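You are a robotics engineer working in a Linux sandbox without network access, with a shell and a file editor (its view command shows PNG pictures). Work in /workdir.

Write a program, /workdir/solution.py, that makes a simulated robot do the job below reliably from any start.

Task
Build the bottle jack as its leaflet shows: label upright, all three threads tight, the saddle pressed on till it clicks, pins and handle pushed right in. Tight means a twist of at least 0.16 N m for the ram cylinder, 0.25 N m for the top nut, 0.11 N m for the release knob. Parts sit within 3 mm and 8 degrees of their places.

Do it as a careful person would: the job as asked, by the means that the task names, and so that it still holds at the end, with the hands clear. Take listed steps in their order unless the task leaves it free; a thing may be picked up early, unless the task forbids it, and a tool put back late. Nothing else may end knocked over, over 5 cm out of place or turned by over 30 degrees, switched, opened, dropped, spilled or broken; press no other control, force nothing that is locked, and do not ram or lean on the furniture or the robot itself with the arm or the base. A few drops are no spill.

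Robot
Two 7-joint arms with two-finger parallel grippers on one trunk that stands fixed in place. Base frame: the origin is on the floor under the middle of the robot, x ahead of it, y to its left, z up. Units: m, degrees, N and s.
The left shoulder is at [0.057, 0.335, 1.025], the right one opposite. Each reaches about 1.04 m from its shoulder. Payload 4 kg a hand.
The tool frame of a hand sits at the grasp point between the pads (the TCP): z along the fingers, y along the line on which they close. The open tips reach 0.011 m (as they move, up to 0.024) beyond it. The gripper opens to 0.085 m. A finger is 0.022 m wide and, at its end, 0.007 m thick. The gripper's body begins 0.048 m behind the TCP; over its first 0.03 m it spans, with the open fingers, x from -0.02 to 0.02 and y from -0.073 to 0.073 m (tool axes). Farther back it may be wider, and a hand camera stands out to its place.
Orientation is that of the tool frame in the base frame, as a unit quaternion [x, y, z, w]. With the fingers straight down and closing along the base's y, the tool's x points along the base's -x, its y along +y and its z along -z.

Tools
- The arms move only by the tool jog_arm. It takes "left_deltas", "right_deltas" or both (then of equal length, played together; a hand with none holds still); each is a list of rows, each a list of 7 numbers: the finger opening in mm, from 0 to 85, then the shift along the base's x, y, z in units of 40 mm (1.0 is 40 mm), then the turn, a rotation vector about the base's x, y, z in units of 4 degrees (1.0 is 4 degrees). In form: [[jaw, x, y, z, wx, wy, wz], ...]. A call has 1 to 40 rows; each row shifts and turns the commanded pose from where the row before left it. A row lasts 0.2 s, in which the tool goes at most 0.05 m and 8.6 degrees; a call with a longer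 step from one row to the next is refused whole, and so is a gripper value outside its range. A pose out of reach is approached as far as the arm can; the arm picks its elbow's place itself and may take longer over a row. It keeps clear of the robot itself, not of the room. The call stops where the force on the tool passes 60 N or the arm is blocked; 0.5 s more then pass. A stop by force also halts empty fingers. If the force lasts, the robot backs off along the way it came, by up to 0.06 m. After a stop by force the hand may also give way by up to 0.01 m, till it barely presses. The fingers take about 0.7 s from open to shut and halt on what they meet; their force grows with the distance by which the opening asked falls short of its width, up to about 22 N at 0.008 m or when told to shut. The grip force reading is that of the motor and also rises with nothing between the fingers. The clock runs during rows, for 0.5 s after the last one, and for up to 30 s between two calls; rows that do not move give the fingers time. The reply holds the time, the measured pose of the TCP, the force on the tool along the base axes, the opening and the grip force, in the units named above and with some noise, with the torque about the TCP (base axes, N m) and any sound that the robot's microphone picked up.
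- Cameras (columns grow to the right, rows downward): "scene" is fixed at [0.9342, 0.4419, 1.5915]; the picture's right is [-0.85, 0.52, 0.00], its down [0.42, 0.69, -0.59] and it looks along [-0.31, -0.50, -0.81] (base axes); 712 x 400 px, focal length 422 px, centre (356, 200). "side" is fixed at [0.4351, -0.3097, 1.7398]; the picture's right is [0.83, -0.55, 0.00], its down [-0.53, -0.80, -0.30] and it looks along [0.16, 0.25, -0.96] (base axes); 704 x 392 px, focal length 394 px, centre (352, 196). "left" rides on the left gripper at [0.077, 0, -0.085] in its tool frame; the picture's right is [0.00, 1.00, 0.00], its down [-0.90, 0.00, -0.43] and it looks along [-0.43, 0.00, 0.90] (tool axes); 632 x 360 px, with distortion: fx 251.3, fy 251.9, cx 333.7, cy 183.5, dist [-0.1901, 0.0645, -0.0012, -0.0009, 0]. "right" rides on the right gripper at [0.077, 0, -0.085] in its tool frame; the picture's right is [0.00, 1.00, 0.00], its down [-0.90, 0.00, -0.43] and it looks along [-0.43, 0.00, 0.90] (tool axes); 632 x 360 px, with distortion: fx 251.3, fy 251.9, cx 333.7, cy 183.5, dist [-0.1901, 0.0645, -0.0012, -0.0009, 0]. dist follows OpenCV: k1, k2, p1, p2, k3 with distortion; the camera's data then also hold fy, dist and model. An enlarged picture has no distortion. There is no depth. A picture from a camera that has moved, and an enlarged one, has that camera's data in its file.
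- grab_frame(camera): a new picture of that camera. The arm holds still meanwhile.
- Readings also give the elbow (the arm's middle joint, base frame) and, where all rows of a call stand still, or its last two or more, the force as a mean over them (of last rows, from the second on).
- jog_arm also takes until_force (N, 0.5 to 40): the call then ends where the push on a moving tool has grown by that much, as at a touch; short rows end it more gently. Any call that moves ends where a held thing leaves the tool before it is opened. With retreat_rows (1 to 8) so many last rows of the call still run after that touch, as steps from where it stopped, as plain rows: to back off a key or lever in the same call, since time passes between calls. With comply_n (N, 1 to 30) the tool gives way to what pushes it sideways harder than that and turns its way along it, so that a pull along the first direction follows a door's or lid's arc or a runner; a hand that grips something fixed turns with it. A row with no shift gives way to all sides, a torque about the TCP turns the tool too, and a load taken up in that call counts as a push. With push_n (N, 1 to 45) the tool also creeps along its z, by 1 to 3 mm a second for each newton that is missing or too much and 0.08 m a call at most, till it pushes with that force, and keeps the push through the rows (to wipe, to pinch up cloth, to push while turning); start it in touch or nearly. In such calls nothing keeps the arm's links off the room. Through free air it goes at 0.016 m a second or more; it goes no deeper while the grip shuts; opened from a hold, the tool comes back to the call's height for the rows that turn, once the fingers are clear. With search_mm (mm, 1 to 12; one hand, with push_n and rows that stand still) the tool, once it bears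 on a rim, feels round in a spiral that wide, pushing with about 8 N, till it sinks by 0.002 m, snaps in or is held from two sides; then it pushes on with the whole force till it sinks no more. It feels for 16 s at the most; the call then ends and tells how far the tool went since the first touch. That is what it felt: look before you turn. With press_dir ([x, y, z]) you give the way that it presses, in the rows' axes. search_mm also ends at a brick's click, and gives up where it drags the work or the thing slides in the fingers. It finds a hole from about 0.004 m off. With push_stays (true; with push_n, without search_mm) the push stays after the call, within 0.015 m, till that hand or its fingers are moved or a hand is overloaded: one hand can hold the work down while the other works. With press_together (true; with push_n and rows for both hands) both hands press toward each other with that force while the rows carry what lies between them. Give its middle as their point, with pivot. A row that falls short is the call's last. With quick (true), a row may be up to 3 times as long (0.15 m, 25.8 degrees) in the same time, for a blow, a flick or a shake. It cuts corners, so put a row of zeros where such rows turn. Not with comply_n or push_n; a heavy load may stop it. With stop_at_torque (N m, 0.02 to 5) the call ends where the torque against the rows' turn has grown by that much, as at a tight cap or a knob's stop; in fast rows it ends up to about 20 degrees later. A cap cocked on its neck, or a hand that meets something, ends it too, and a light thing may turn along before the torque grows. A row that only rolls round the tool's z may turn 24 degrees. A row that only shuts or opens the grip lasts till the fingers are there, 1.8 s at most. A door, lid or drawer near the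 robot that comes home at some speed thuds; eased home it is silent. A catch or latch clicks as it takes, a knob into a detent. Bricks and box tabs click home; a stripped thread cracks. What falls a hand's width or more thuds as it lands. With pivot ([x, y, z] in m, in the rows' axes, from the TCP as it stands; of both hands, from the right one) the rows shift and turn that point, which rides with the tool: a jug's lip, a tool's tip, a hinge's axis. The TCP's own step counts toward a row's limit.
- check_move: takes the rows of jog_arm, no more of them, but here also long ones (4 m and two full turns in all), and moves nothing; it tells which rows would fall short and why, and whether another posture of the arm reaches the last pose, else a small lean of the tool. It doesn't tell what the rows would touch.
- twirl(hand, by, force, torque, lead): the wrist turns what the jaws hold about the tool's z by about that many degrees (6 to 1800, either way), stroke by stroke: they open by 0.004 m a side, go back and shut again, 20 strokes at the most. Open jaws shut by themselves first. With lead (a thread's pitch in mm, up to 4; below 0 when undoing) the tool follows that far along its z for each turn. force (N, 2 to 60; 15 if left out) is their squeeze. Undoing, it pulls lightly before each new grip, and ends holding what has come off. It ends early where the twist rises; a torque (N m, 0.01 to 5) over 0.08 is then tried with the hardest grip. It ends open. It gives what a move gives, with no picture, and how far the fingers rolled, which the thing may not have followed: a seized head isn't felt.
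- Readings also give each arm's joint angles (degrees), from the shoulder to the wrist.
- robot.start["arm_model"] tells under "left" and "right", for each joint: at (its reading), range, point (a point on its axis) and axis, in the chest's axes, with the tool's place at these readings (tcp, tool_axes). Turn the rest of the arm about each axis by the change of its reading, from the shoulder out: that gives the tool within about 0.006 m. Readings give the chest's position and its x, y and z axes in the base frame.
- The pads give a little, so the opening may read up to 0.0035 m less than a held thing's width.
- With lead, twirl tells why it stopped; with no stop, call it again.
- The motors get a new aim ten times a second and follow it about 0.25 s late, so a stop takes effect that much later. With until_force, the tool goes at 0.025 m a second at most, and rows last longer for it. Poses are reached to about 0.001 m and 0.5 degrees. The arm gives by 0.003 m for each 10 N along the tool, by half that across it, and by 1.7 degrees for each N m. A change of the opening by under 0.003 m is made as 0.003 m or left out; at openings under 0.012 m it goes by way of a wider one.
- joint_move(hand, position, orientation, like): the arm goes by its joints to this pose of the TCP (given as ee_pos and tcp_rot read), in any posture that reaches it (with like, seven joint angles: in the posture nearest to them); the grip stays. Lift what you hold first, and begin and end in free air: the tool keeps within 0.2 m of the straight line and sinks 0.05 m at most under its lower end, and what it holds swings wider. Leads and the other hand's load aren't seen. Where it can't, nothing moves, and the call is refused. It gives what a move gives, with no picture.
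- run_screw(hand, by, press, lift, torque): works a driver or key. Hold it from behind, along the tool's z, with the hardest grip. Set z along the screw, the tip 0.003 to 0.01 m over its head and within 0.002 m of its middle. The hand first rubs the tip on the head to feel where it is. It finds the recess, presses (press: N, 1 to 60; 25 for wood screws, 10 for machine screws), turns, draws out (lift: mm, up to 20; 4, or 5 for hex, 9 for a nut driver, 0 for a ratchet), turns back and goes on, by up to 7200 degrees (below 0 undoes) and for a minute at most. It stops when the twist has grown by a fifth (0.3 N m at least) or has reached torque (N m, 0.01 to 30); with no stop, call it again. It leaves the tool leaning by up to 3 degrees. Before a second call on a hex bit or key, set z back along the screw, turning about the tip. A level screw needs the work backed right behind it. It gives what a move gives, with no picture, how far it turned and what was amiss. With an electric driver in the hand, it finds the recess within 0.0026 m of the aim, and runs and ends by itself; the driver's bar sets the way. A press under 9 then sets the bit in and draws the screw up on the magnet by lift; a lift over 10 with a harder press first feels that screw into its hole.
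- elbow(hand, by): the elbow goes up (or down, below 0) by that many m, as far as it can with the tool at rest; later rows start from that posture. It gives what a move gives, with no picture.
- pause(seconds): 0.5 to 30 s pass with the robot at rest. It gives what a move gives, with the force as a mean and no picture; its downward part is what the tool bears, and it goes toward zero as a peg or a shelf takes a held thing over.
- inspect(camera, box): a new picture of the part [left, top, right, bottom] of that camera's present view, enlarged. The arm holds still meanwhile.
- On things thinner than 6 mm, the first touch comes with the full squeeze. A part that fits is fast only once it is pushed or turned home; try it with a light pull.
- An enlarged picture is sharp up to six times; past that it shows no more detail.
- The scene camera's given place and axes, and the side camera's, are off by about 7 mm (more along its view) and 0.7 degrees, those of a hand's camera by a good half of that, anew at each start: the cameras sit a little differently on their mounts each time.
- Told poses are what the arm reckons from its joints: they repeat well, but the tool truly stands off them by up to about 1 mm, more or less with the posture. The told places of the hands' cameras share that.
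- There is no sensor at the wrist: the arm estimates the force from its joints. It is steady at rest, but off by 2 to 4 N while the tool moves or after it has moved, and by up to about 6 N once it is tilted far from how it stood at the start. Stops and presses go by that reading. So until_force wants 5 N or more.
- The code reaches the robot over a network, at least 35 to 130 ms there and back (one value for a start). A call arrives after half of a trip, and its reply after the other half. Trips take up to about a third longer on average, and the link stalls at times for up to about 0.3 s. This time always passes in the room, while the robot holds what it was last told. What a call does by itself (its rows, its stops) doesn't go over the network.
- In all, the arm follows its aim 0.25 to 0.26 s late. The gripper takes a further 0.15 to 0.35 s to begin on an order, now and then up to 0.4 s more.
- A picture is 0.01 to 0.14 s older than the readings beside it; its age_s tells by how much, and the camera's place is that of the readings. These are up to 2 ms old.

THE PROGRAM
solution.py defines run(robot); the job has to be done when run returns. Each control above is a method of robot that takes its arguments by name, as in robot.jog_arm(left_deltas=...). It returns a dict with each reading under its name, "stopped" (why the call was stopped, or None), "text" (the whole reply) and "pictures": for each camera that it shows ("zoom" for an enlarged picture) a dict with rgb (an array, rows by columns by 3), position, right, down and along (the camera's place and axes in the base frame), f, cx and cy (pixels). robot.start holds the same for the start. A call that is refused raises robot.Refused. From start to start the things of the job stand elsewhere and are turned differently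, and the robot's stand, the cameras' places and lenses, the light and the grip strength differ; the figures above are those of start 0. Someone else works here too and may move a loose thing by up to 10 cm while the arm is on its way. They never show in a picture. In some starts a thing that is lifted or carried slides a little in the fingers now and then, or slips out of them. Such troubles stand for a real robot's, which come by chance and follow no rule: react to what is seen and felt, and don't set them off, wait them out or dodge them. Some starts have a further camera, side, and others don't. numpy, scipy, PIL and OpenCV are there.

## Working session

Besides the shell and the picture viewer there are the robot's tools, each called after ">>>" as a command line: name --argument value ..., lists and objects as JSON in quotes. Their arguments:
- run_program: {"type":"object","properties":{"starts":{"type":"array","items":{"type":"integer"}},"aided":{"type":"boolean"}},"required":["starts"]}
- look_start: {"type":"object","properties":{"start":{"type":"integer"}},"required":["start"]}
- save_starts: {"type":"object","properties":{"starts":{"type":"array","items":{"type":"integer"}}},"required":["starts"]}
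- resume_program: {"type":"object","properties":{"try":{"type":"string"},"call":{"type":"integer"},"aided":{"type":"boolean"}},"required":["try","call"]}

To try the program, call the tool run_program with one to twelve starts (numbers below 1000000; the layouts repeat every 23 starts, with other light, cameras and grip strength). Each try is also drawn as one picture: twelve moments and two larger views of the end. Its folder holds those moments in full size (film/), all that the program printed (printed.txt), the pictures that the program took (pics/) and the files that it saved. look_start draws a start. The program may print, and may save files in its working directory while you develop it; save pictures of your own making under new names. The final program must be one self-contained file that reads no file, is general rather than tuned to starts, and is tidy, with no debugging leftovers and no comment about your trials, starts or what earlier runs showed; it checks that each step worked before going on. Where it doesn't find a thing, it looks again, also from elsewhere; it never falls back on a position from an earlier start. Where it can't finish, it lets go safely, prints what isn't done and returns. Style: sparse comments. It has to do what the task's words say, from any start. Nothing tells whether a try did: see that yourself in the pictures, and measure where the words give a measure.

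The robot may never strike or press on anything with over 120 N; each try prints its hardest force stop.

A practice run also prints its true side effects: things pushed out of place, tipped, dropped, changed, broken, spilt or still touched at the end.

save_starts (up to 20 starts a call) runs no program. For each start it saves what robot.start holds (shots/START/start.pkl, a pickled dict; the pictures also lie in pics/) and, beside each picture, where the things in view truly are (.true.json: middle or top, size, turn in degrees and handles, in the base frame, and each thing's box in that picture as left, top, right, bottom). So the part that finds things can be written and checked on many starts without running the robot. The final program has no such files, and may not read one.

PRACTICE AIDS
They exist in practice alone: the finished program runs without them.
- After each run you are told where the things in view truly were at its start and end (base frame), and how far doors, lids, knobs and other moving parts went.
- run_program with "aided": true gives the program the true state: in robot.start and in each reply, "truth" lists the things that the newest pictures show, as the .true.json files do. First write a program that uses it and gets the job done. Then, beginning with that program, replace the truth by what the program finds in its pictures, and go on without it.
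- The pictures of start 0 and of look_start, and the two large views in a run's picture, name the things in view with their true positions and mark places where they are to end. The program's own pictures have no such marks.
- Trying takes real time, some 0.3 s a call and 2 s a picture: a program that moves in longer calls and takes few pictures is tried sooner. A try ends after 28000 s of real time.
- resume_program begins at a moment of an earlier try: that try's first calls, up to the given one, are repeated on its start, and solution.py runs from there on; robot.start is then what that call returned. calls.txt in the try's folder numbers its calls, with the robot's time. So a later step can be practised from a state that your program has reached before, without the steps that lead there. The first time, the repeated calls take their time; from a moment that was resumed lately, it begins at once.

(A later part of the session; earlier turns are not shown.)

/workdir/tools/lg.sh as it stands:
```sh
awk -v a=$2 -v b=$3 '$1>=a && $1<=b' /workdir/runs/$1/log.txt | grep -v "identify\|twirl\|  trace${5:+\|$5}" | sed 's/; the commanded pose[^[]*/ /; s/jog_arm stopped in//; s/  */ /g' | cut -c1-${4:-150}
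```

```bash
cd /workdir && cat src/30_arm.py
```

```text
# ---------------------------------------------------------------- the arms

PARKS = {"left": (0.32, 0.48, 1.14), "right": (0.32, -0.35, 1.14)}


class Trouble(Exception):
    """A step went wrong in a way that calls for a fresh look and another try."""


class Refusal(Trouble):
    """The robot declined a call and did not move."""


class Stuck(Exception):
    """The job cannot go on."""


def upright(point, heading):
    """The pose with the fingers straight down and the camera looking along heading."""
    return frame(point, np.cross(Z, heading), -Z)


def zyz(R, sign):
    return np.c_[np.arctan2(sign * R[:, 1, 2], sign * R[:, 0, 2]), sign * np.arccos(np.clip(R[:, 2, 2], -1, 1)),
                 np.arctan2(sign * R[:, 2, 1], -sign * R[:, 2, 0])]


class Linkage:
    """The kinematics of one arm, for many postures at once."""
    SWIVELS = np.radians([0, -15, 15, -35, 35, -60, 60])
    NEAREST, FARTHEST = 0.27, 0.729

    def __init__(self, model, chest):
        self.zero, self.range = np.array(model["at"]), np.array(model["range"])
        self.points, self.axes = apply(chest, model["point"]), unit(model["axis"]) @ chest[:3, :3].T
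        self.tool = chest @ frame(model["tcp"], *model["tool_axes"][1:])
        (tool,), (points,), (axes,) = self.forward(np.zeros(7))
        self.signs, self.upright = np.sign(axes @ (Y + Z)), tool[:3, :3]
        self.shoulder = np.r_[points[0, :2], points[1, 2]]
        self.upper, self.lower, self.hand = np.diff([*points[1::2, 2], tool[2, 3]])

    def forward(self, q):
        """The tool's poses, and the points and directions of the joints' axes."""
        angles = np.radians(np.atleast_2d(q) - self.zero)
        T, points, axes = np.tile(EYE, (len(angles), 1, 1)), [], []
        for point, axis, a in zip(self.points, self.axes, angles.T):
            points.append(T[:, :3, :3] @ point + T[:, :3, 3])
            axes.append(T[:, :3, :3] @ axis)
            step = np.tile(EYE, (len(angles), 1, 1))
            step[:, :3, :3] = Rotation.from_rotvec(np.outer(a, axis)).as_matrix()
            step[:, :3, 3] = point - step[:, :3, :3] @ point
            T = T @ step
        return T @ self.tool, np.stack(points, 1), np.stack(axes, 1)

    def wrist(self, T):
        return T[..., :3, 3] - self.hand * T[..., :3, 2] - self.shoulder

    def reach(self, T):
        return np.linalg.norm(self.wrist(T), axis=-1)

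    def ideal(self, T, swivel, flip):
        """The closed solution for an arm whose axes meet in the shoulder and in the wrist."""
        n = unit(self.wrist(T))
        d = np.clip(self.reach(T), 0.15, self.upper + self.lower - 1e-4)
        up = unit(Z - n * n[:, 2:])
        out = np.cos(swivel)[:, None] * up + np.sin(swivel)[:, None] * np.cross(n, up)
        lift = np.arccos((self.upper ** 2 + d ** 2 - self.lower ** 2) / (2 * self.upper * d))[:, None]
        bend = np.arccos((d ** 2 - self.upper ** 2 - self.lower ** 2) / (2 * self.upper * self.lower))
        x, z = np.sin(lift) * n - np.cos(lift) * out, np.cos(lift) * n + np.sin(lift) * out
        upper = np.stack([x, np.cross(z, x), z], 2)
        lower = upper @ Rotation.from_rotvec(np.outer(bend, Y)).as_matrix()
        hand = lower.transpose(0, 2, 1) @ T[:, :3, :3] @ self.upright.T
        lean = np.where((z[:, :2] * n[:, :2]).sum(1) < 0, -1, 1)
        return np.degrees(np.c_[zyz(upper, lean), bend, zyz(hand, flip)]) * self.signs

    def postures(self, poses):
        """The ways to take the tool through these poses with one kind of posture, and the strain of each."""
        swivel, flip = (a.ravel() for a in np.meshgrid(self.SWIVELS, (1, -1)))
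        wanted = np.tile(poses, (len(swivel), 1, 1))
        aim = wanted.copy()
        for _ in range(3):
            q = self.ideal(aim, np.repeat(swivel, len(poses)), np.repeat(flip, len(poses)))
            miss = wanted[:, :3, 3] - self.forward(q)[0][:, :3, 3]
            aim[:, :3, 3] += miss
        q = q.reshape(len(swivel), len(poses), 7)
        room = np.minimum(q - self.range[:, 0], self.range[:, 1] - q).min((1, 2))
        smooth = np.abs(np.diff(q, axis=1)).max((1, 2), initial=0) < 45
        ok = (np.abs(miss).reshape(len(q), -1).max(1) < 3 * MM) & (room > 8) & smooth & (np.abs(q[..., 4]).max(1) < 115)
        straight = np.maximum(20 - np.abs(q[:, :, 3::2]), 0).max((1, 2))
        strain = np.abs(q[..., 2]).max(1) / 60 + np.maximum(25 - room, 0) / 12 + straight / 10
        return q[ok], strain[ok]

    def easiest(self, T):
        postures, strain = self.postures([T])
        return postures[np.argsort(strain)[:2], 0]

    def bones(self, points):
        ends = points[:, [1, 3, 5, 6]]
        return np.concatenate([np.linspace(ends[:, k], ends[:, k + 1], 7, axis=1) for k in range(3)], 1)

    def raised(self, q, by):
        for _ in range(4):
            (tool,), (points,), (axes,) = self.forward(q)
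            J = np.r_[np.cross(axes, pos(tool) - points).T, 0.15 * axes.T]
            q = q + np.degrees(J.T @ np.linalg.solve(J @ J.T + 0.004 * np.eye(6), np.r_[by / 4, 0, 0, 0]))
        return np.clip(q, self.range[:, 0] + 5, self.range[:, 1] - 5)


class Arm:
    """One arm with its gripper and camera. The opening is in mm; aim is the pose last commanded."""

    def __init__(self, robot, name):
        start = robot.start
        self.robot, self.name, self.side = robot, name, 1 if name == "left" else -1
        self.linkage = Linkage(start["arm_model"][name], frame(start["chest position"], *start["chest axes"][1:]))
        self.lens, self.mount = start["pictures"][name], MOUNT
        self.load, self.held, self.hold, self.white = None, EYE, None, None
        self.engaged = self.clicked = False
        self.read(start)
        self.aim, self.jaw = self.T, min(self.opening, 85)
        self.park = upright(PARKS[name], X - 0.6 * self.side * Y)
        self.home, self.partner = self.linkage.easiest(self.park)[0], None

    def read(self, reply):
        self.T = shift(reply[f"{self.name}_ee_pos"])
        self.T[:3, :3] = Rotation.from_quat(reply[f"{self.name}_tcp_rot"]).as_matrix()
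        self.q = np.array(reply[f"{self.name}_joint angles"])
        self.opening, self.squeeze = reply[f"{self.name}_opening"] / MM, reply[f"{self.name}_grip_force"]
        self.force = np.array(reply[f"{self.name}_contact_force"])
        self.stop, self.text = reply["stopped"] or "", reply["text"]
        self.clicked |= bool(re.search("heard:.*(snap|click)", self.text))

    def order(self, control, aim, **arguments):
        try:
            self.read(getattr(self.robot, control)(**arguments))
        except self.robot.Refused as refusal:
            raise Refusal(f"{control} was refused: {refusal}") from None
        self.aim = self.T if self.stop or aim is None else aim
        if self.load and "left the tool" in self.stop:
            self.opening = self.robot.pause(seconds=1)[f"{self.name}_opening"] / MM
        if self.load and self.opening < 2:
            self.lose()

    def lose(self):
        part, self.load = self.load, None
        part.vanish(self.T @ self.held)
        raise Trouble(f"the {part.name} is no longer in the fingers")

    def jog(self, rows, aim, **options):
        rows = [[float(self.jaw), *map(float, row)] for row in rows]
        self.order("jog_arm", aim, **{f"{self.name}_deltas": rows}, **options)
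        if "out of reach" in self.text:
            self.stop, self.aim = "fell short", self.T

    def grip(self, opening):
        self.jaw = min(opening, 85)
        self.jog([np.zeros(6)], self.aim)

    def glide(self, legs, touch=10):
        """Goes straight through the poses, each at its own mm a row, and tells whether nothing stopped it."""
        rows, last = [], self.aim
        for T, step in legs:
            way, swing = pos(T) - pos(last), np.degrees(rotvec(T[:3, :3] @ last[:3, :3].T))
            count = int(np.ceil(max(norm(way) / (step * MM), norm(swing) / 5, 0.1)))
            rows += [(np.r_[way / 0.04, swing / 4] / count, blend(last, T, (k + 1) / count)) for k in range(count)]
            last = T
        for k in range(0, len(rows), 40):
            steps, poses = zip(*rows[k:k + 40])
            self.jog(steps, poses[-1], **({"until_force": touch} if touch else {}))
            if self.stop:
                return False
        return True

    def move(self, T, step=10, touch=None):
        return self.glide([(T, step)], touch)

    def bear(self, way, force, depth=np.inf):
        """Presses that way, harder and harder but not sideways, till it clicks or that force or depth is reached.
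        Then it eases off and tells how many mm the tool went."""
        aim, start, rest, lead = self.aim, pos(self.T), self.force, np.zeros(3)
        self.clicked, gone, push = False, np.zeros(3), np.zeros(3)
        for _ in range(24):
            aside = gone + 0.3 * push
            lead += way * np.clip((force - way @ push) / 3, 1.5, 4) - 0.6 * (aside - way * (way @ aside))
            self.move(shift(lead * MM) @ aim, 1.5)
            gone, push = (pos(self.T) - start) / MM, rest - self.force
            if self.stop or self.clicked or way @ gone > depth or way @ push > force:
                break
        self.move(shift(way * (way @ gone) * MM) @ aim, 4)
        return way @ gone

    def swing(self, q, T=None):
        """Goes to the posture q by the joints, in pieces short enough to keep to that line."""
        for like in np.linspace(self.q, q, int(np.abs(q - self.q).max() / 45) + 2)[1:-1]:
            self.assume(like)
        self.assume(q, T)

    def assume(self, q, T=None, halvings=3):
        T = self.linkage.forward(q)[0][0] if T is None else T
        try:
            self.order("joint_move", T, hand=self.name, position=pos(T).tolist(),
                       orientation=Rotation.from_matrix(T[:3, :3]).as_quat().tolist(), like=q.tolist())
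        except Refusal:
            if halvings:
                self.assume((self.q + q) / 2, None, halvings - 1)
                self.assume(q, T, halvings - 1)
            else:
                self.move(T, 10, 15)
        if self.stop:
            raise Trouble(f"the {self.name} arm {self.stop}")

    def slid_from(self, held):
        """Whether the held part now sits so differently in the fingers that the hand needs another stance."""
        distance, turned = apart(inv(held), inv(self.held))
        return not self.load.soft and (distance > 5 * MM or turned > 4)

    def rolled(self):
        found = re.search(r"rolled\D*?(\d+)", self.text)
        return max(int(found[1]), 30) if found else 100

    def fingers(self):
        pads, body = gripper(int(round(self.opening)))
        return [s.moved(self.T) for s in pads + body[:-3]]

    def bulk(self, q):
        (tool,), (points,), _ = self.linkage.forward(q)
        ends = [points[1], points[3], points[5], apply(tool, Z * 0.02)]
        return [tube(0, radius, -20, norm(b - a) / MM + 20, frame(a, unit(b - a)[[1, 2, 0]] * (1, -1, 2), b - a))
                for a, b, radius in zip(ends, ends[1:], (60, 55, 110))]

    def box(self, points, border):
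        """The part of the camera's picture that holds these points of the tool frame, as far as it sees them."""
        c = apply(inv(self.mount), points)
        xy = np.clip(c[:, :2] / np.maximum(c[:, 2:], 0.01), -2, 2)
        r2, (k1, k2) = (xy ** 2).sum(1, keepdims=True), self.lens["dist"][:2]
        size = np.array(self.lens["rgb"].shape[1::-1])
        uv = np.clip(xy * (1 + k1 * r2 + k2 * r2 ** 2) * self.lens["f"] + (self.lens["cx"], self.lens["cy"]), 0, size)
        half = size / 2 * np.clip(((np.ptp(uv, axis=0) + 2 * border) / size).max(), 1 / 6, 1)
        middle = np.clip((uv.min(0) + uv.max(0)) / 2, half, size - half)
        return [int(round(v)) for v in (*(middle - half), *(middle + half))]

    def enlarge(self, box):
        picture = self.robot.inspect(camera=self.name, box=box)["pictures"]["zoom"]
        self.T = frame(pos(self.T), *(camera_pose(picture) @ inv(MOUNT))[:3, 1:3].T)
        return View(picture, self.T @ self.mount, self.fingers(), self.white)

    def shoot(self, points, border=8):
        return self.enlarge(self.box(apply(inv(self.T), points), border))

    def shoot_load(self, way):
        """A picture of the held part without its background, which shifts as the hand goes that way and back."""
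        box, here = self.box(apply(self.held, self.load.shape.hull), 22), self.aim
        self.move(shift(way) @ here, 8)
        other = self.enlarge(box)
        self.move(here, 8)
        view = self.enlarge(box)
        view.keep_shared(other)
        return view

    def overlook(self, low, high):
        """A picture of the table between low and high, joined from enlarged ones."""
        xs, ys = (np.linspace(a, b, 4) for a, b in zip(low, high))
        patches = [np.array(list(product(xs[i:i + 2], ys[j:j + 2], [TABLE]))) for i, j in product(range(3), repeat=2)]
        view = mosaic([self.shoot(patch) for patch in patches], low, high, TABLE)
        self.white = view.white = view.neutral()
        return view

    def calibrate(self):
        """Finds how the camera truly sits on the hand from the pads in its pictures."""
        to_camera, shots = inv(MOUNT), []
        for opening in (85, 45, 12):
            self.grip(opening)
            edges = pad_faces(self.opening)
            view = self.shoot(apply(self.T, edges.at), 22)
            view.T = EYE
            edges = Edges(apply(to_camera, edges.at), edges.along @ MOUNT[:3, :3], edges.weight)
            shots.append((view, edges, [apply(to_camera, p) for p in pad_patches(self.opening)]))
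        ticks = np.arange(-12, 12.1, 0.8) * MM
        shifts = np.stack(np.meshgrid(ticks, ticks, ticks[::2] * 1.4), -1).reshape(-1, 3)
        contrast = sum(sign * np.log(view.colours(shifts[:, None] + patch).mean(2) + 30).mean(1)
                       for view, _, patches in shots for sign, patch in zip((1, -1), patches))
        found = solve(lambda T, spread: [match(view, T, edges, spread) for view, edges, _ in shots],
                      shift(shifts[contrast.argmax()]), slack(EYE, 4, 0.35), (0.8, 0.5, 0.3, 0.2, 0.15), 0.01)
        self.mount = MOUNT @ inv(found.T)
        return found.score > 0.4
```

```bash
cd /workdir && for r in runs/074_start*; do echo "== $r"; grep -E "!!|nudge|NUDGE|survey|stopped|refus" $r/log.txt | cut -c1-150 | head -40; done 2>/dev/null | head -220
```

```text
== runs/074_start69
  62    17 survey 313s missing []
 112   162    jog_arm stopped in row 13 (right hand): touch; the commanded pose now lies on the row's line, as f [] [[0.3, 0.4, -0.2]]
 165   358   twirl ['rolled: 37.0', 'stopped: the twist at the wrist rose to the torque asked for'] [ 0.6338 -0.0786  0.7969] [0.2, -0.09, -0.05]
 168   372   twirl ['rolled: 2.0', 'stopped: the twist at the wrist rose to the torque asked for'] [ 0.6338 -0.0785  0.7971] [0.07, 0.07, 0.04]
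 210   446    jog_arm stopped in row 20 (right hand): touch; the commanded pose now lies on the row's line, as f [] [[0.3, 0.2, 2.0]]
 235   487 !! ram cylinder: chaos
 277   522 survey 38s missing []
 302   591    jog_arm stopped in row 17 (right hand): touch; the commanded pose now lies on the row's line, as f [] [[2.7, 0.5, -3.4]]
 317   715   twirl ['rolled: 332.0', 'stopped: the twist at the wrist rose to the torque asked for'] [ 0.672  -0.0301  0.8722] [0.1, 0.08, 0.04]
 318   727   twirl ['rolled: 2.0', 'stopped: the twist at the wrist rose to the torque asked for'] [ 0.672  -0.0299  0.8724] [0.22, 0.03, 0.1]
 455   976 !! top nut: chaos
 490  1017 survey 16s missing []
 539  1211   twirl ['rolled: 375.0', 'stopped: the twist at the wrist rose to the torque asked for'] [ 0.6725 -0.0307  0.8979] [0.1, 0.09, -0.01]
 540  1223   twirl ['rolled: 1.0', 'stopped: the twist at the wrist rose to the torque asked for'] [ 0.6723 -0.0306  0.8979] [0.04, 0.0, 0.12]
 587  1322    jog_arm stopped in row 28 (right hand): touch; the commanded pose now lies on the row's line, as f [] [[-0.4, -0.5, 0.4]]
 590  1334    jog_arm stopped in row 28 (right hand): touch; the commanded pose now lies on the row's line, as f [] [[-0.1, -1.3, 1.1]]
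 678  1467 !! lever: chaos
 713  1482 survey 436s missing []
 737  1559    jog_arm stopped in row 15 (right hand): touch; the commanded pose now lies on the row's line, as f [] [[-0.7, -1.0, -1.4]]
 761  1594 !! post pin: chaos
 804  1626 survey 73s missing []
 841  1710    jog_arm stopped in row 17 (right hand): touch; the commanded pose now lies on the row's line, as f [] [[0.3, -1.9, 0.3]]
 855  1730 !! plunger pin: chaos
 899  1760 survey 61s missing []
== runs/074_start70
  63    19 survey 313s missing []
  98   138    jog_arm stopped in row 9 (right hand): touch; the commanded pose now lies on the row's line, as fa [] [[0.2, -0.4, -0.1]]
 106   144    jog_arm stopped in row 8 (right hand): touch; the commanded pose now lies on the row's line, as fa [] [[-0.2, 1.5, 0.3]]
 114   152    jog_arm stopped in row 13 (right hand): touch; the commanded pose now lies on the row's line, as f [] [[-0.5, -0.7, -1.2]]
 169   355   twirl ['rolled: 48.0', 'stopped: the twist at the wrist rose to the torque asked for'] [ 0.557  -0.0992  0.7951] [-0.05, -0.02, -0.11]
 172   370   twirl ['rolled: 17.0', 'stopped: the twist at the wrist rose to the torque asked for'] [ 0.5564 -0.0994  0.7951] [0.09, -0.05, 0.01]
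 221   459    jog_arm stopped in row 19 (right hand): touch; the commanded pose now lies on the row's line, as f [] [[0.1, -0.2, 0.9]]
 228   468    jog_arm stopped in row 2 (right hand): the held thing left the tool; the commanded pose is now the [] [[0.6, -0.5, 0.8]]
 236   477 !! ram cylinder: the ram cylinder is not where it was seen
 276   506 survey 38s missing []
 298   580 !! ram cylinder: chaos
 334   618 survey 33s missing []
 410   777    jog_arm stopped in row 16 (right hand): touch; the commanded pose now lies on the row's line, as f [] [[-1.4, 2.7, -1.7]]
 423   886   twirl ['rolled: 343.0', 'stopped: the twist at the wrist rose to the torque asked for'] [ 0.5993 -0.0552  0.8717] [0.06, 0.06, 0.09]
 424   899   twirl ['rolled: 1.0', 'stopped: the twist at the wrist rose to the torque asked for'] [ 0.5991 -0.0551  0.8717] [-0.11, -0.01, -0.04]
 546  1219   twirl ['rolled: 394.0', 'stopped: the twist at the wrist rose to the torque asked for'] [ 0.5998 -0.0554  0.8983] [-0.1, -0.04, 0.09]
 547  1232   twirl ['rolled: 1.0', 'stopped: the twist at the wrist rose to the torque asked for'] [ 0.5994 -0.0554  0.8984] [-0.11, 0.04, -0.1]
 570  1284 !! wiper ring: chaos
 605  1300 survey 25s missing []
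 645  1394    jog_arm stopped in row 28 (right hand): touch; the commanded pose now lies on the row's line, as f [] [[-1.2, 0.4, 1.5]]
 648  1406    jog_arm stopped in row 27 (right hand): touch; the commanded pose now lies on the row's line, as f [] [[-0.3, -0.8, 1.0]]
 667  1434 !! saddle: chaos
 711  1471 survey 111s missing []
 751  1572    jog_arm stopped in row 11 (right hand): touch; the commanded pose now lies on the row's line, as f [] [[0.6, -2.5, 0.9]]
 771  1600 !! plunger: chaos
 822  1640 survey 218s missing ['plunger']
 856  1686 survey 201s missing []
 947  1879 !! lever: chaos
 984  1894 survey 260s missing []
== runs/074_start71
  70    23 survey 324s missing []
  96   140 !! release knob: chaos
 155   173 survey 49s missing ['post pin']
 218   322    jog_arm stopped in row 13 (left hand): touch; the commanded pose now lies on the row's line, as fa [] [[2.0, 0.9, -0.5]]
 272   520   twirl ['rolled: 32.0', 'stopped: the twist at the wrist rose to the torque asked for'] [ 0.5552 -0.0019  0.7975] [0.01, 0.24, -0.02]
 275   534   twirl ['rolled: 1.0', 'stopped: the twist at the wrist rose to the torque asked for'] [ 0.5563 -0.0016  0.7977] [0.05, 0.45, 0.04]
 313   598    jog_arm stopped in row 20 (left hand): touch; the commanded pose now lies on the row's line, as fa [] [[0.9, -0.9, 0.3]]
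 386   716    jog_arm stopped in row 11 (left hand): touch; the commanded pose now lies on the row's line, as fa [] [[-0.7, 0.6, -3.5]]
 395   724    jog_arm stopped in row 10 (left hand): touch; the commanded pose now lies on the row's line, as fa [] [[1.0, 0.0, -0.7]]
 403   732    jog_arm stopped in row 16 (left hand): touch; the commanded pose now lies on the row's line, as fa [] [[1.7, -0.7, -2.5]]
 418   857   twirl ['rolled: 351.0', 'stopped: the twist at the wrist rose to the torque asked for'] [0.5993 0.043  0.8711] [-0.07, 0.3, -0.03]
 419   869   twirl ['rolled: 1.0', 'stopped: the twist at the wrist rose to the torque asked for'] [0.5996 0.0434 0.8713] [0.22, -0.07, 0.08]
 486   992 !! ram: chaos
 534  1022 survey 49s missing []
 602  1276   twirl ['rolled: 394.0', 'stopped: the twist at the wrist rose to the torque asked for'] [0.5989 0.0426 0.8986] [-0.1, 0.19, -0.06]
 603  1289   twirl ['rolled: 0.0', 'stopped: the twist at the wrist rose to the torque asked for'] [0.5989 0.0427 0.8987] [-0.01, 0.12, -0.04]
 617  1310 !! wiper ring: chaos
 644  1324 survey 16s missing []
 675  1393    jog_arm stopped in row 28 (left hand): touch; the commanded pose now lies on the row's line, as fa [] [[0.8, 0.8, -0.7]]
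 697  1442    jog_arm stopped in row 8 (right hand): the held thing left the tool; the commanded pose is now the [] [[0.3, -3.2, 0.6]]
 698  1444 !! saddle: the saddle is no longer in the fingers
 738  1472 survey 83s missing []
 809  1628 !! plunger: chaos
 862  1668 survey 258s missing ['post pin']
 940  1865    joint_move stopped (right hand): the held thing left the tool; the commanded pose is now the measured [] []
 941  1866 !! plunger: the plunger is no longer in the fingers
 986  1906 survey 109s missing []
1106  2154 !! post pin: chaos
1144  2172 survey 55s missing []
1170  2244    jog_arm stopped in row 11 (right hand): touch; the commanded pose now lies on the row's line, as f [] [[1.1, -1.2, 0.8]]
== runs/074_start72
  72    18 survey 385s missing []
 102   159    jog_arm stopped in row 13 (right hand): touch; the commanded pose now lies on the row's line, as f [] [[0.4, 0.2, 0.8]]
 163   380   twirl ['rolled: 45.0', 'stopped: the twist at the wrist rose to the torque asked for'] [ 0.5563 -0.0002  0.7939] [0.2, 0.22, -0.1]
 166   395   twirl ['rolled: 2.0', 'stopped: the twist at the wrist rose to the torque asked for'] [ 0.5563 -0.0002  0.7952] [0.0, 0.08, 0.0]
 201   452    jog_arm stopped in row 22 (left hand): touch; the commanded pose now lies on the row's line, as fa [] [[-0.6, -1.4, 0.5]]
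 228   501 !! ram cylinder: chaos
 265   536 survey 40s missing []
 287   612    joint_move stopped (left hand): the held thing left the tool; the commanded pose is now the measured  [] []
 288   614 !! ram cylinder: the ram cylinder is no longer in the fingers
 329   655 survey 51s missing []
 395   797    jog_arm stopped in row 11 (left hand): touch; the commanded pose now lies on the row's line, as fa [] [[-1.0, 2.3, -2.5]]
 404   806    jog_arm stopped in row 10 (left hand): touch; the commanded pose now lies on the row's line, as fa [] [[-0.1, 2.1, 0.9]]
 412   814    jog_arm stopped in row 17 (left hand): touch; the commanded pose now lies on the row's line, as fa [] [[0.1, 2.0, 2.0]]
 427   938   twirl ['rolled: 351.0', 'stopped: the twist at the wrist rose to the torque asked for'] [0.6    0.044  0.8723] [0.34, 0.01, -0.08]
 428   951   twirl ['rolled: 2.0', 'stopped: the twist at the wrist rose to the torque asked for'] [0.6001 0.0442 0.8724] [0.18, 0.11, -0.04]
 505  1098    jog_arm stopped in row 3 (left hand): touch; the commanded pose now lies on the row's line, as far [] [[1.2, -1.9, -1.0]]
 521  1122 !! top nut: chaos
 560  1136 survey 44s missing []
 597  1323   twirl ['rolled: 385.0', 'stopped: the twist at the wrist rose to the torque asked for'] [0.5997 0.0447 0.8983] [0.17, 0.17, -0.1]
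 598  1335   twirl ['rolled: 1.0', 'stopped: the twist at the wrist rose to the torque asked for'] [0.6    0.0447 0.8984] [0.1, 0.12, -0.19]
 615  1368 !! wiper ring: chaos
 649  1405 survey 22s missing []
 665  1453    joint_move stopped (left hand): the held thing left the tool; the commanded pose is now the measured  ['heard: thud'] []
 666  1455 !! wiper ring: the wiper ring is no longer in the fingers
 699  1482 survey 50s missing []
 736  1570    jog_arm stopped in row 28 (left hand): touch; the commanded pose now lies on the row's line, as fa [] [[0.3, -2.7, 1.7]]
 739  1582    jog_arm stopped in row 28 (left hand): touch; the commanded pose now lies on the row's line, as fa [] [[0.6, -0.4, 2.2]]
 753  1608    jog_arm stopped in row 8 (right hand): the held thing left the tool; the commanded pose is now the [] [[-0.1, 0.3, -0.3]]
 754  1610 !! saddle: the saddle is no longer in the fingers
 795  1655 survey 81s missing ['saddle']
 827  1682 survey 101s missing []
 873  1798    jog_arm stopped in row 11 (left hand): touch; the commanded pose now lies on the row's line, as fa [] [[0.9, -1.2, 2.3]]
 898  1839 !! plunger: chaos
 942  1881 survey 191s missing []
1021  2066 !! post pin: chaos
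1064  2100 survey 57s missing []
1111  2213    jog_arm stopped in row 17 (left hand): touch; the commanded pose now lies on the row's line, as fa [] [[0.2, -2.2, 1.9]]
1148  2271    jog_arm stopped in row 16 (right hand): touch; the commanded pose now lies on the row's line, as f [] [[-1.0, -1.0, 1.1]]
== runs/074_start73
  62    17 survey 281s missing []
  89   112    jog_arm stopped in row 13 (right hand): touch; the commanded pose now lies on the row's line, as f [] [[-0.6, 0.2, -1.1]]
 140   306   twirl ['rolled: 32.0', 'stopped: the twist at the wrist rose to the torque asked for'] [ 0.5559 -0.0493  0.796 ] [0.01, -0.09, -0.06]
 143   320   twirl ['rolled: 2.0', 'stopped: the twist at the wrist rose to the torque asked for'] [ 0.5562 -0.0492  0.7958] [-0.04, -0.08, -0.03]
 163   355 !! O-ring: chaos
 207   393 survey 22s missing []
 238   461    jog_arm stopped in row 20 (left hand): touch; the commanded pose now lies on the row's line, as fa [] [[-1.1, 0.8, -0.4]]
 268   506    jog_arm stopped in row 17 (left hand): touch; the commanded pose now lies on the row's line, as fa [] [[0.6, 1.1, -2.0]]
 284   634   twirl ['rolled: 351.0', 'stopped: the twist at the wrist rose to the torque asked for'] [ 0.5987 -0.0061  0.8696] [-0.17, -0.05, 0.2]
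 285   646   twirl ['rolled: 0.0', 'stopped: the twist at the wrist rose to the torque asked for'] [ 0.5987 -0.0061  0.8696] [-0.06, -0.01, 0.12]
 300   675 !! oil tank: the oil tank is not where it was seen
 346   717 survey 55s missing []
 442   922    joint_move stopped (left hand): the held thing left the tool; the commanded pose is now the measured  [] []
 443   924 !! top nut: the top nut is no longer in the fingers
 477   936 survey 41s missing []
 516  1123   twirl ['rolled: 385.0', 'stopped: the twist at the wrist rose to the torque asked for'] [ 0.5992 -0.0053  0.8979] [-0.12, 0.01, 0.11]
 517  1136   twirl ['rolled: 1.0', 'stopped: the twist at the wrist rose to the torque asked for'] [ 0.5992 -0.0054  0.898 ] [-0.16, 0.04, 0.31]
 560  1226    jog_arm stopped in row 28 (right hand): touch; the commanded pose now lies on the row's line, as f [] [[-0.9, -0.4, 1.5]]
 575  1250 !! saddle: chaos
 619  1292 survey 42s missing []
 662  1396    jog_arm stopped in row 11 (right hand): touch; the commanded pose now lies on the row's line, as f [] [[-0.7, 0.2, 1.4]]
 702  1446 !! lever: chaos
 754  1487 survey 423s missing ['lever']
 792  1534 survey 335s missing ['lever']
 832  1577 survey 281s missing ['lever']
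 864  1623 survey 154s missing ['lever']
 904  1664 survey 136s missing ['lever']
 936  1710 survey 141s missing []
1100  2003 !! handle: chaos
1138  2014 survey 58s missing ['handle']
1184  2096 survey 52s missing []
1230  2219    jog_arm stopped in row 11 (right hand): touch; the commanded pose now lies on the row's line, as f [] [[0.2, -1.4, -1.6]]
== runs/074_start74
  72    16 survey 321s missing []
 102   134 !! release knob: the release knob is not where it was seen
 146   175 survey 32s missing []
 163   229 !! release knob: chaos
 202   254 survey 30s missing []
 234   333    jog_arm stopped in row 11 (left hand): touch; the commanded pose now lies on the row's line, as fa [] [[-0.4, 1.7, -0.7]]
 242   339    jog_arm stopped in row 10 (left hand): touch; the commanded pose now lies on the row's line, as fa [] [[0.2, 1.8, 0.5]]
 306   555   twirl ['rolled: 12.0', 'stopped: the twist at the wrist rose to the torque asked for'] [ 0.6451 -0.1096  0.7951] [-0.05, 0.06, -0.17]
 309   570   twirl ['rolled: 2.0', 'stopped: the twist at the wrist rose to the torque asked for'] [ 0.6447 -0.1096  0.7949] [0.21, 0.35, -0.1]
 358   663    jog_arm stopped in row 22 (right hand): touch; the commanded pose now lies on the row's line, as f [] [[0.0, 0.7, 1.8]]
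 396   730    jog_arm stopped in row 17 (left hand): touch; the commanded pose now lies on the row's line, as fa [] [[0.4, 3.8, 2.7]]
 412   858   twirl ['rolled: 332.0', 'stopped: the twist at the wrist rose to the torque asked for'] [ 0.6863 -0.0642  0.8709] [0.29, 0.14, 0.02]
 413   870   twirl ['rolled: 2.0', 'stopped: the twist at the wrist rose to the torque asked for'] [ 0.6863 -0.0638  0.871 ] [-0.12, 0.06, -0.03]
 441   923 !! oil tank: chaos
 469   940 survey 32s missing ['oil tank']
 498   983 survey 26s missing ['oil tank']
 530  1005 survey 43s missing ['oil tank']
 560  1033 survey 34s missing ['oil tank']
 586  1056 survey 35s missing ['oil tank']
 614  1080 survey 35s missing ['oil tank']
 614  1080 !! Stopped because the oil tank is nowhere to be seen. Not done: oil tank, ram, top nut, wiper ring, saddle, plunger, lever, post pin, plun
== runs/074_start75
  64    19 survey 313s missing []
 104   168 !! release knob: chaos
 143   195 survey 34s missing []
 181   293    jog_arm stopped in row 10 (right hand): touch; the commanded pose now lies on the row's line, as f [] [[0.7, -1.3, 0.5]]
 241   512   twirl ['rolled: 21.0', 'stopped: the twist at the wrist rose to the torque asked for'] [0.6481 0.0267 0.7954] [0.03, -0.08, 0.24]
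 244   527   twirl ['rolled: 2.0', 'stopped: the twist at the wrist rose to the torque asked for'] [0.6465 0.0267 0.7954] [-0.01, 0.28, -0.04]
 261   555 !! O-ring: chaos
 296   591 survey 39s missing []
 331   685    jog_arm stopped in row 20 (left hand): touch; the commanded pose now lies on the row's line, as fa [] [[2.0, -0.8, 2.8]]
 338   694    jog_arm stopped in row 5 (left hand): the held thing left the tool; the commanded pose is now the  [] [[1.6, -1.2, 2.3]]
 358   730 !! ram cylinder: chaos
 396   748 survey 39s missing []
 482   924    jog_arm stopped in row 16 (left hand): touch; the commanded pose now lies on the row's line, as fa [] [[1.3, -0.1, 1.4]]
 496  1047   twirl ['rolled: 342.0', 'stopped: the twist at the wrist rose to the torque asked for'] [0.6912 0.0705 0.8715] [-0.17, 0.23, 0.15]
 497  1059   twirl ['rolled: 1.0', 'stopped: the twist at the wrist rose to the torque asked for'] [0.6913 0.0707 0.8716] [0.08, 0.3, 0.06]
 516  1098 !! oil tank: chaos
 562  1142 survey 39s missing []
 694  1520   twirl ['rolled: 374.0', 'stopped: the twist at the wrist rose to the torque asked for'] [0.6913 0.0705 0.8979] [0.07, 0.32, -0.14]
 695  1533   twirl ['rolled: 1.0', 'stopped: the twist at the wrist rose to the torque asked for'] [0.6912 0.0707 0.8978] [0.18, 0.07, 0.01]
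 729  1592    jog_arm stopped in row 28 (left hand): touch; the commanded pose now lies on the row's line, as fa [] [[1.6, -0.3, 2.2]]
 732  1605    jog_arm stopped in row 28 (left hand): touch; the commanded pose now lies on the row's line, as fa [] [[1.2, -1.1, 2.1]]
 757  1649 !! saddle: chaos
 801  1692 survey 86s missing []
 874  1858    jog_arm stopped in row 11 (left hand): touch; the commanded pose now lies on the row's line, as fa [] [[0.4, -0.6, 1.6]]
 944  1959    jog_arm stopped in row 13 (right hand): touch; the commanded pose now lies on the row's line, as f [] [[1.4, -0.6, -3.1]]
 953  1969    jog_arm stopped in row 13 (right hand): touch; the commanded pose now lies on the row's line, as f [] [[0.5, -1.6, -2.9]]
 977  2008    jog_arm stopped in row 16 (left hand): touch; the commanded pose now lies on the row's line, as fa [] [[0.7, -1.6, -0.1]]
== runs/074_start76
  62    17 survey 268s missing []
 163   346   twirl ['rolled: 21.0', 'stopped: the twist at the wrist rose to the torque asked for'] [ 0.6555 -0.1294  0.7958] [-0.15, 0.04, 0.34]
 166   362   twirl ['rolled: 18.0', 'stopped: the twist at the wrist rose to the torque asked for'] [ 0.656  -0.1294  0.7959] [-0.14, 0.19, 0.24]
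 187   402 !! O-ring: chaos
 230   437 survey 21s missing []
 269   523    jog_arm stopped in row 19 (right hand): touch; the commanded pose now lies on the row's line, as f [] [[3.0, 2.0, 2.0]]
 293   559 !! ram cylinder: chaos
 326   592 survey 33s missing ['ram cylinder']
 350   615 survey 38s missing ['ram cylinder']
 380   639 survey 39s missing ['ram cylinder']
 410   662 survey 53s missing ['ram cylinder']
```

```bash
cd /workdir && cat src/90_dev.py
```

```text
# ---------------------------------------------------------------- DEV ONLY
import pickle, time, traceback
exec_truth = None
class Dev:
    truth = {}; calls = 0; clock = 0; rec = []; t0 = time.time(); log = None; troubles = []
def say(*a):
    Dev.log = Dev.log or open("log.txt", "w")
    print(f"{Dev.calls:4d} {Dev.clock:5.0f}", *a, file=Dev.log, flush=True)
class Spy:
    def __init__(s, r): s.r = r; s.start = r.start; s.Refused = r.Refused
    def __getattr__(s, n):
        f = getattr(s.r, n)
        def g(**k):
            out = f(**k); Dev.calls += 1; Dev.clock = out.get("clock", Dev.clock)
            tr = out.get("truth")
            if tr is not None and n == "inspect": Dev.now = tr["things"] if isinstance(tr, dict) else tr
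            heard = re.findall(r"heard[^\n]*", out["text"])
            if "out of reach" in out["text"] or "short" in out["text"]: say("  SHORT", n, re.findall(r"[^\n]*(?:out of reach|short)[^\n]{0,200}", out["text"]))
            if n == "twirl": say("  twirl", re.findall(r"rolled: \S+|stopped: [^\n]{0,70}", out["text"]), np.round(out[k["hand"] + "_ee_pos"], 4), out[k["hand"] + "_ft_torque"])
            elif out["stopped"] or heard: say("  ", n, re.sub(r"the force on the tool changed by as much as was asked", "touch", out["stopped"] or "")[:90], heard, [out.get(h + "_contact_force") for h in ("left", "right") if h + "_deltas" in k])
            return out
        return g
Dev.now = []; Dev.limit = 6
def err(thing, T):
    c = apply(T, thing.shape.centre); ts = [t for t in Dev.now if t["name"] == NAMES.get(thing.name, thing.name)]
    if not ts: return ""
    t = min(ts, key=lambda t: norm(c - t["centre"])); return f"e{np.round((c - t['centre']) * 1000, 1)} y{t['yaw']:.0f} t{t['tilt']}"
def v3(v): return str(np.round(np.array(v) * 1000, 1))
def wrapm(cls, name):
    def deco(g):
        f = getattr(cls, name); setattr(cls, name, lambda *a, **k: g(f, *a, **k))
    return deco
_fit = fit; Dev.fits = []
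def fit(shape, T, views, give, others=(), spreads=COARSE):
    f = _fit(shape, T, views, give, others, spreads); Dev.fits.append(f); return f
def scores():
    s = [round(float(f.score), 2) for f in Dev.fits]; Dev.fits = []; return f"s{s[0]}/{max(s)}x{len(s)}" if s else ""
def keep(kind, **k): Dev.rec.append(dict(kind=kind, call=Dev.calls, truth=Dev.now, **k))
def state(b): return {n: (t.T, t.fitted) for n, t in b.things.items()}
@wrapm(Arm, "enlarge")
def _(f, arm, *a):
    v = f(arm, *a); Dev.rec.append(dict(kind="shot", call=Dev.calls, truth=Dev.now, f=v.f, centre=v.centre, T=v.T, tool=arm.T, opening=arm.opening, white=v.white, arm=arm.name)); return v
@wrapm(Arm, "overlook")
def _(f, arm, *a):
    v = f(arm, *a); keep("mosaic", png=cv2.imencode(".png", v.rgb)[1], blank=np.packbits(v.blank), f=v.f, centre=v.centre, T=v.T, tool=arm.T, white=v.white); return v
@wrapm(Arm, "calibrate")
def _(f, arm):
    ok = f(arm); d = inv(MOUNT) @ arm.mount; say("calibrate", arm.name, ok, v3(pos(d)), np.degrees(rotvec(d)).round(2)); return ok
@wrapm(Bench, "appraise")
def _(f, b, thing, T, views, spreads, *a, **k):
    r = f(b, thing, T, views, spreads, *a, **k); Dev.app.append((len(spreads), float(r.score))); return r
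Dev.app = []
@wrapm(Bench, "identify")
def _(f, b, thing, cands, *a):
    Dev.app = []; ok = f(b, thing, cands, *a); Dev.fits = []
    say(" identify", thing.name, round(ok, 2), "askew" * (len(a) > 4), "rough", sorted([round(s, 2) for n, s in Dev.app if n == 3], reverse=True)[:4], "zoom", [round(s, 2) for n, s in Dev.app if n == 4], (v3(thing.centre) + f" yaw {yaw_of(thing.T):.0f} t{angle(thing.T[:3, 2], Z):.0f} " + err(thing, thing.T)) if ok else ""); return ok
@wrapm(Bench, "survey")
def _(f, b, arms, due, *a):
    t = time.time(); keep("survey", state=state(b), due=due.name); f(b, arms, due, *a); say(f"survey {time.time() - t:.0f}s missing", [t.name for t in b.things.values() if t.T is None])
@wrapm(Bench, "spot")
def _(f, b, arm, thing):
    T = thing.T; Dev.fits = []; keep("spot", state=state(b), name=thing.name)
    try: f(b, arm, thing)
    finally: say(" spot", thing.name, scores(), "" if thing.T is None else "moved " + v3(thing.centre - apply(T, thing.shape.centre)) + " " + err(thing, thing.T))
@wrapm(Bench, "spot_base")
def _(f, b, arm, *a):
    T = b.base.T; Dev.fits = []; keep("base", state=state(b))
    try: f(b, arm, *a)
    finally: say("  base", scores(), "moved", v3(pos(b.base.T) - pos(T)), f"yaw {yaw_of(b.base.T):.1f}", err(b.base, b.base.T))
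@wrapm(Bench, "spot_load")
def _(f, b, arm, view):
    H = arm.held; Dev.fits = []; keep("load", state=state(b), name=arm.load.name, held=H); ok = f(b, arm, view); p = arm.load
    say("  load", p.name, ok, scores(), "slid", v3(apply(arm.held - H, p.shape.centre)), np.degrees(rotvec(arm.held @ inv(H))).round(1), err(p, arm.T @ arm.held)); return ok
@wrapm(Bench, "spot_place")
def _(f, b, arm):
    P = f(b, arm)
    if P is not None: d = inv(b.base.T @ arm.load.goal) @ P; say("  place", scores(), v3(pos(P) - pos(b.base.T @ arm.load.goal)), np.degrees(rotvec(d)).round(1))
    return P
@wrapm(Bench, "height")
def _(f, b, part, arm, around, *a):
    Dev.fits = []; keep("height", state=state(b), name=part.name, around=around); h = f(b, part, arm, around, *a); say(" height", part.name, h and round(h, 1), scores(), err(part, part.T)); return h
@wrapm(Job, "plan")
def _(f, job, part):
    t = time.time(); m = f(job, part); tl = lambda T: round(angle(T[:3, 2], -Z))
    if not m: return say("PLAN none", part.name, v3(part.centre))
    say(f"PLAN {part.name} {'to goal' if m.end.target is not None else 'to stop ' + v3(pos(m.end.T))} {m.pick.arm.name} tilt {tl(m.pick.tool)}/{tl(m.place.tool)} w{m.pick.hold.width} cost {m.total:.1f} {time.time() - t:.0f}s"); return m
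@wrapm(Job, "nudge")
def _(f, job, part):
    c = part.centre; f(job, part); say(" NUDGE", part.name, v3(c), v3(part.last))
@wrapm(Job, "squeeze")
def _(f, job, arm, part, hold):
    Dev.grips = []
    try: f(job, arm, part, hold)
    finally: say("  squeeze", Dev.grips, "F", arm.force, "off", v3(pos(inv(arm.T) @ arm.aim)))
Dev.grips = []
@wrapm(Arm, "grip")
def _(f, arm, o):
    f(arm, o); Dev.grips.append((round(float(o), 1), round(arm.opening, 1), arm.squeeze))
RESUME = None
ARM = ("mount", "white", "jaw", "held", "hold", "engaged")
def dump(job, part):
    b = job.bench; s = Dev.start
    d = dict(start={k: s[k] for k in ("arm_model", "chest position", "chest axes")}, lens={a.name: {**a.lens, "rgb": a.lens["rgb"].shape} for a in job.arms},
             arms=[{k: getattr(a, k) for k in ("mount", "white", "jaw", "aim")} for a in job.arms], origin=b.origin, surveys=job.surveys, part=part.name, call=Dev.calls,
             things={n: {k: v for k, v in vars(t).items() if k in ("T", "fitted", "misses", "either_end", "offered", "doubted", "askew", "last")} for n, t in b.things.items()})
    pickle.dump(d, open(f"state_{Dev.calls}.pkl", "wb"))
@wrapm(Job, "install")
def _(f, job, part):
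    if Dev.skip and Dev.skip != part.name: return
    Dev.skip = None; say("INSTALL", part.name); f(job, part); Dev.done.append(part.name)
@wrapm(Job, "plan")
def _(f, job, part):
    dump(job, part); return f(job, part)
@wrapm(Job, "finish")
def _(f, job, part):
    dump(job, part); say(" finish"); return f(job, part)
@wrapm(Job, "survey")
def _(f, job, part):
    dump(job, part); return f(job, part)
Dev.skip = None; Dev.done = []
def make(robot):
    spy = Spy(robot)
    if not RESUME: Dev.start = spy.start; return Job(spy)
    import base64; d = pickle.loads(base64.b64decode(RESUME)); Dev.skip, Dev.calls = d["part"], d["call"]
    Dev.start = spy.start = {**robot.start, **d["start"], "pictures": {n: {**l, "rgb": np.zeros(l["rgb"], np.uint8)} for n, l in d["lens"].items()}}
    job = Job(spy); job.prepare = lambda: None; job.surveys, job.bench.origin = d["surveys"], d["origin"]
    for a, v in zip(job.arms, d["arms"]): vars(a).update(v)
    for n, v in d["things"].items(): vars(job.bench.things[n]).update(v)
    return job
EXPERIMENT = None
@wrapm(Job, "let_go")
def _(f, job, arm):
    p = arm.load; L = inv(job.bench.base.T @ p.goal) @ arm.T @ arm.held; say("  let go at", v3(pos(L)), "F", arm.force); f(job, arm)
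@wrapm(Arm, "glide")
def _(f, arm, legs, *a):
    ok = f(arm, legs, *a)
    if len(legs) == 5 and not ok and arm.load: say("   stuck at", v3(pos(inv(Dev.job.bench.base.T @ arm.load.goal) @ arm.T @ arm.held)), "entry", arm.load.entry)
    return ok
@wrapm(Job, "__init__")
def _(f, job, robot): Dev.job = job; f(job, robot)
@wrapm(Arm, "bear")
def _(f, arm, way, force, *k):
    a = arm.T; trace = []; mv = arm.move; F0 = arm.force
    def move(*x): r = mv(*x); trace.append(f"{np.round((pos(arm.T) - pos(a)) * 1000, 1).tolist()}{np.round(arm.force - F0).astype(int).tolist()}".replace(", ", " ")); return r
    arm.move = move
    try: return f(arm, way, force, *k)
    finally: del arm.move; say("  bear", force, np.round(k, 1), len(trace), "click" * arm.clicked, *trace[::-1][:2][::-1]); say("   trace", *trace)
@wrapm(Job, "press")
def _(f, job, part, *a):
    r = f(job, part, *a); say(" press", part.name, a[1], round(r[1], 1)); return r
_label = label_pose
def label_pose(T, views, others):
    r = _label(T, views, others); say("  label", round(yaw_of(r[0])), r[0][2, 2] > 0, r[1]); return r
_print = print
def print(*a, **k):
    if "file" not in k:
        say("!!", *a); Dev.troubles.append(a); _print(Dev.calls, *a)
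        if len(Dev.troubles) == Dev.limit: raise KeyboardInterrupt
        return
    _print(*a, **k)
def run(robot):
    np.set_printoptions(suppress=True, linewidth=200)
    try: (EXPERIMENT or Job.run)(make(robot))
    except KeyboardInterrupt: pass
    except Exception: _print(traceback.format_exc()[-250:]); say(traceback.format_exc())
    pickle.dump(Dev.rec, open("rec.pkl", "wb")); _print(f"done {len(Dev.done)} calls {Dev.calls} clock {Dev.clock:.0f} real {time.time() - Dev.t0:.0f}")
```

```bash
cd /workdir && sh tools/lg.sh 074_start71 684 760 | cut -c1-190 | head -50; echo; sh tools/lg.sh 074_start72 742 850 | cut -c1-190 | head -50; echo; sh tools/lg.sh 074_start70 215 240 | cut -c1-190
```

```text
 694 1435 spot saddle s0.81/0.81x1 moved [0.9 0.2 0.4] e[-0.2 0.2 0.4] y-156 t0
 696 1440 squeeze [(0.0, 36.0, 33.7)] F [-1.5 -0.5 4.2] off [0.1 0.1 1.1]
 697 1442 row 8 (right hand): the held thing left the tool [] [[0.3, -3.2, 0.6]]
 698 1444 !! saddle: the saddle is no longer in the fingers
 738 1472 survey 83s missing []
 738 1472 PLAN saddle to goal right tilt 15/15 w36 cost 1.4 0s
 749 1522 spot saddle s0.8/0.8x1 moved [0.4 2.3 0.2] e[0.2 0.6 0.2] y-155 t0
 751 1526 squeeze [(0.0, 35.7, 33.7)] F [-0.6 -1.1 2.2] off [-0.6 0.2 0.6]
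 759 1535 load saddle True s0.72/0.72x1 slid [ 0.1 -0. 0. ] [ 0. -0.3 -0. ] e[-0. 1. -0.] y-125 t0
 760 1535 base s0.68/0.68x1 moved [-1.5 2.5 -0. ] yaw 0.1 e[-0.6 0.1 -0. ] y-90 t0

 742 1586 base s0.65/0.65x1 moved [ 0. -0.2 -0.2] yaw 1.3 e[-0.2 0.4 -0. ] y-89 t0
 743 1586 height wiper ring 0.0 e[-0.4 -0.5 0. ] y-109 t180
 743 1586 INSTALL saddle
 743 1586 PLAN saddle to goal right tilt 15/15 w36 cost 1.3 0s
 750 1601 spot saddle s0.71/0.71x1 moved [1.2 0.6 0.2] e[0.5 0.4 0.2] y171 t0
 752 1606 squeeze [(0.0, 35.6, 37.4)] F [-0.6 -0.8 0.3] off [-0.1 -0.7 -0.1]
 753 1608 row 8 (right hand): the held thing left the tool [] [[-0.1, 0.3, -0.3]]
 754 1610 !! saddle: the saddle is no longer in the fingers
 795 1655 survey 81s missing ['saddle']
 827 1682 survey 101s missing []
 827 1682 PLAN saddle to goal right tilt 15/15 w36 cost 1.3 0s
 843 1747 spot saddle s0.62/0.64x10 moved [ 0.3 -0.3 0.3] e[0.7 0.5 0.3] y176 t0
 845 1752 squeeze [(0.0, 36.0, 37.9)] F [-0.7 -1. 1.8] off [-0. -0.3 0.4]

 218 451 base s0.65/0.65x6 moved [ 0.3 -0.4 0.3] yaw -0.0 e[ 0.3 -0.3 0.1] y-90 t0
 221 459 row 19 (right hand): touch [] [[0.1, -0.2, 0.9]]
 228 468 row 2 (right hand): the held thing left the tool [] [[0.6, -0.5, 0.8]]
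 229 468 bear 25 [2.2] 8 [-0.6 0.3 -0.2][0 0 0] [-0.4 0.4 -0.4][0 1 3]
 231 472 press O-ring 25 8.5
 232 472 base s0.59/0.61x6 moved [ 0.2 0.1 -0. ] yaw 0.0 e[ 0.5 -0.3 0.1] y-90 t0
 233 472 height O-ring 0.0 e[-0.5 -0.1 -2.9] y171 t7
 233 472 INSTALL ram cylinder
 233 472 PLAN ram cylinder to stop [464.6 -95.4 756. ] right tilt 0/0 w31.8 cost 6.4 1s
 236 477 spot ram cylinder s0.16/0.16x10 
 236 477 !! ram cylinder: the ram cylinder is not where it was seen
```

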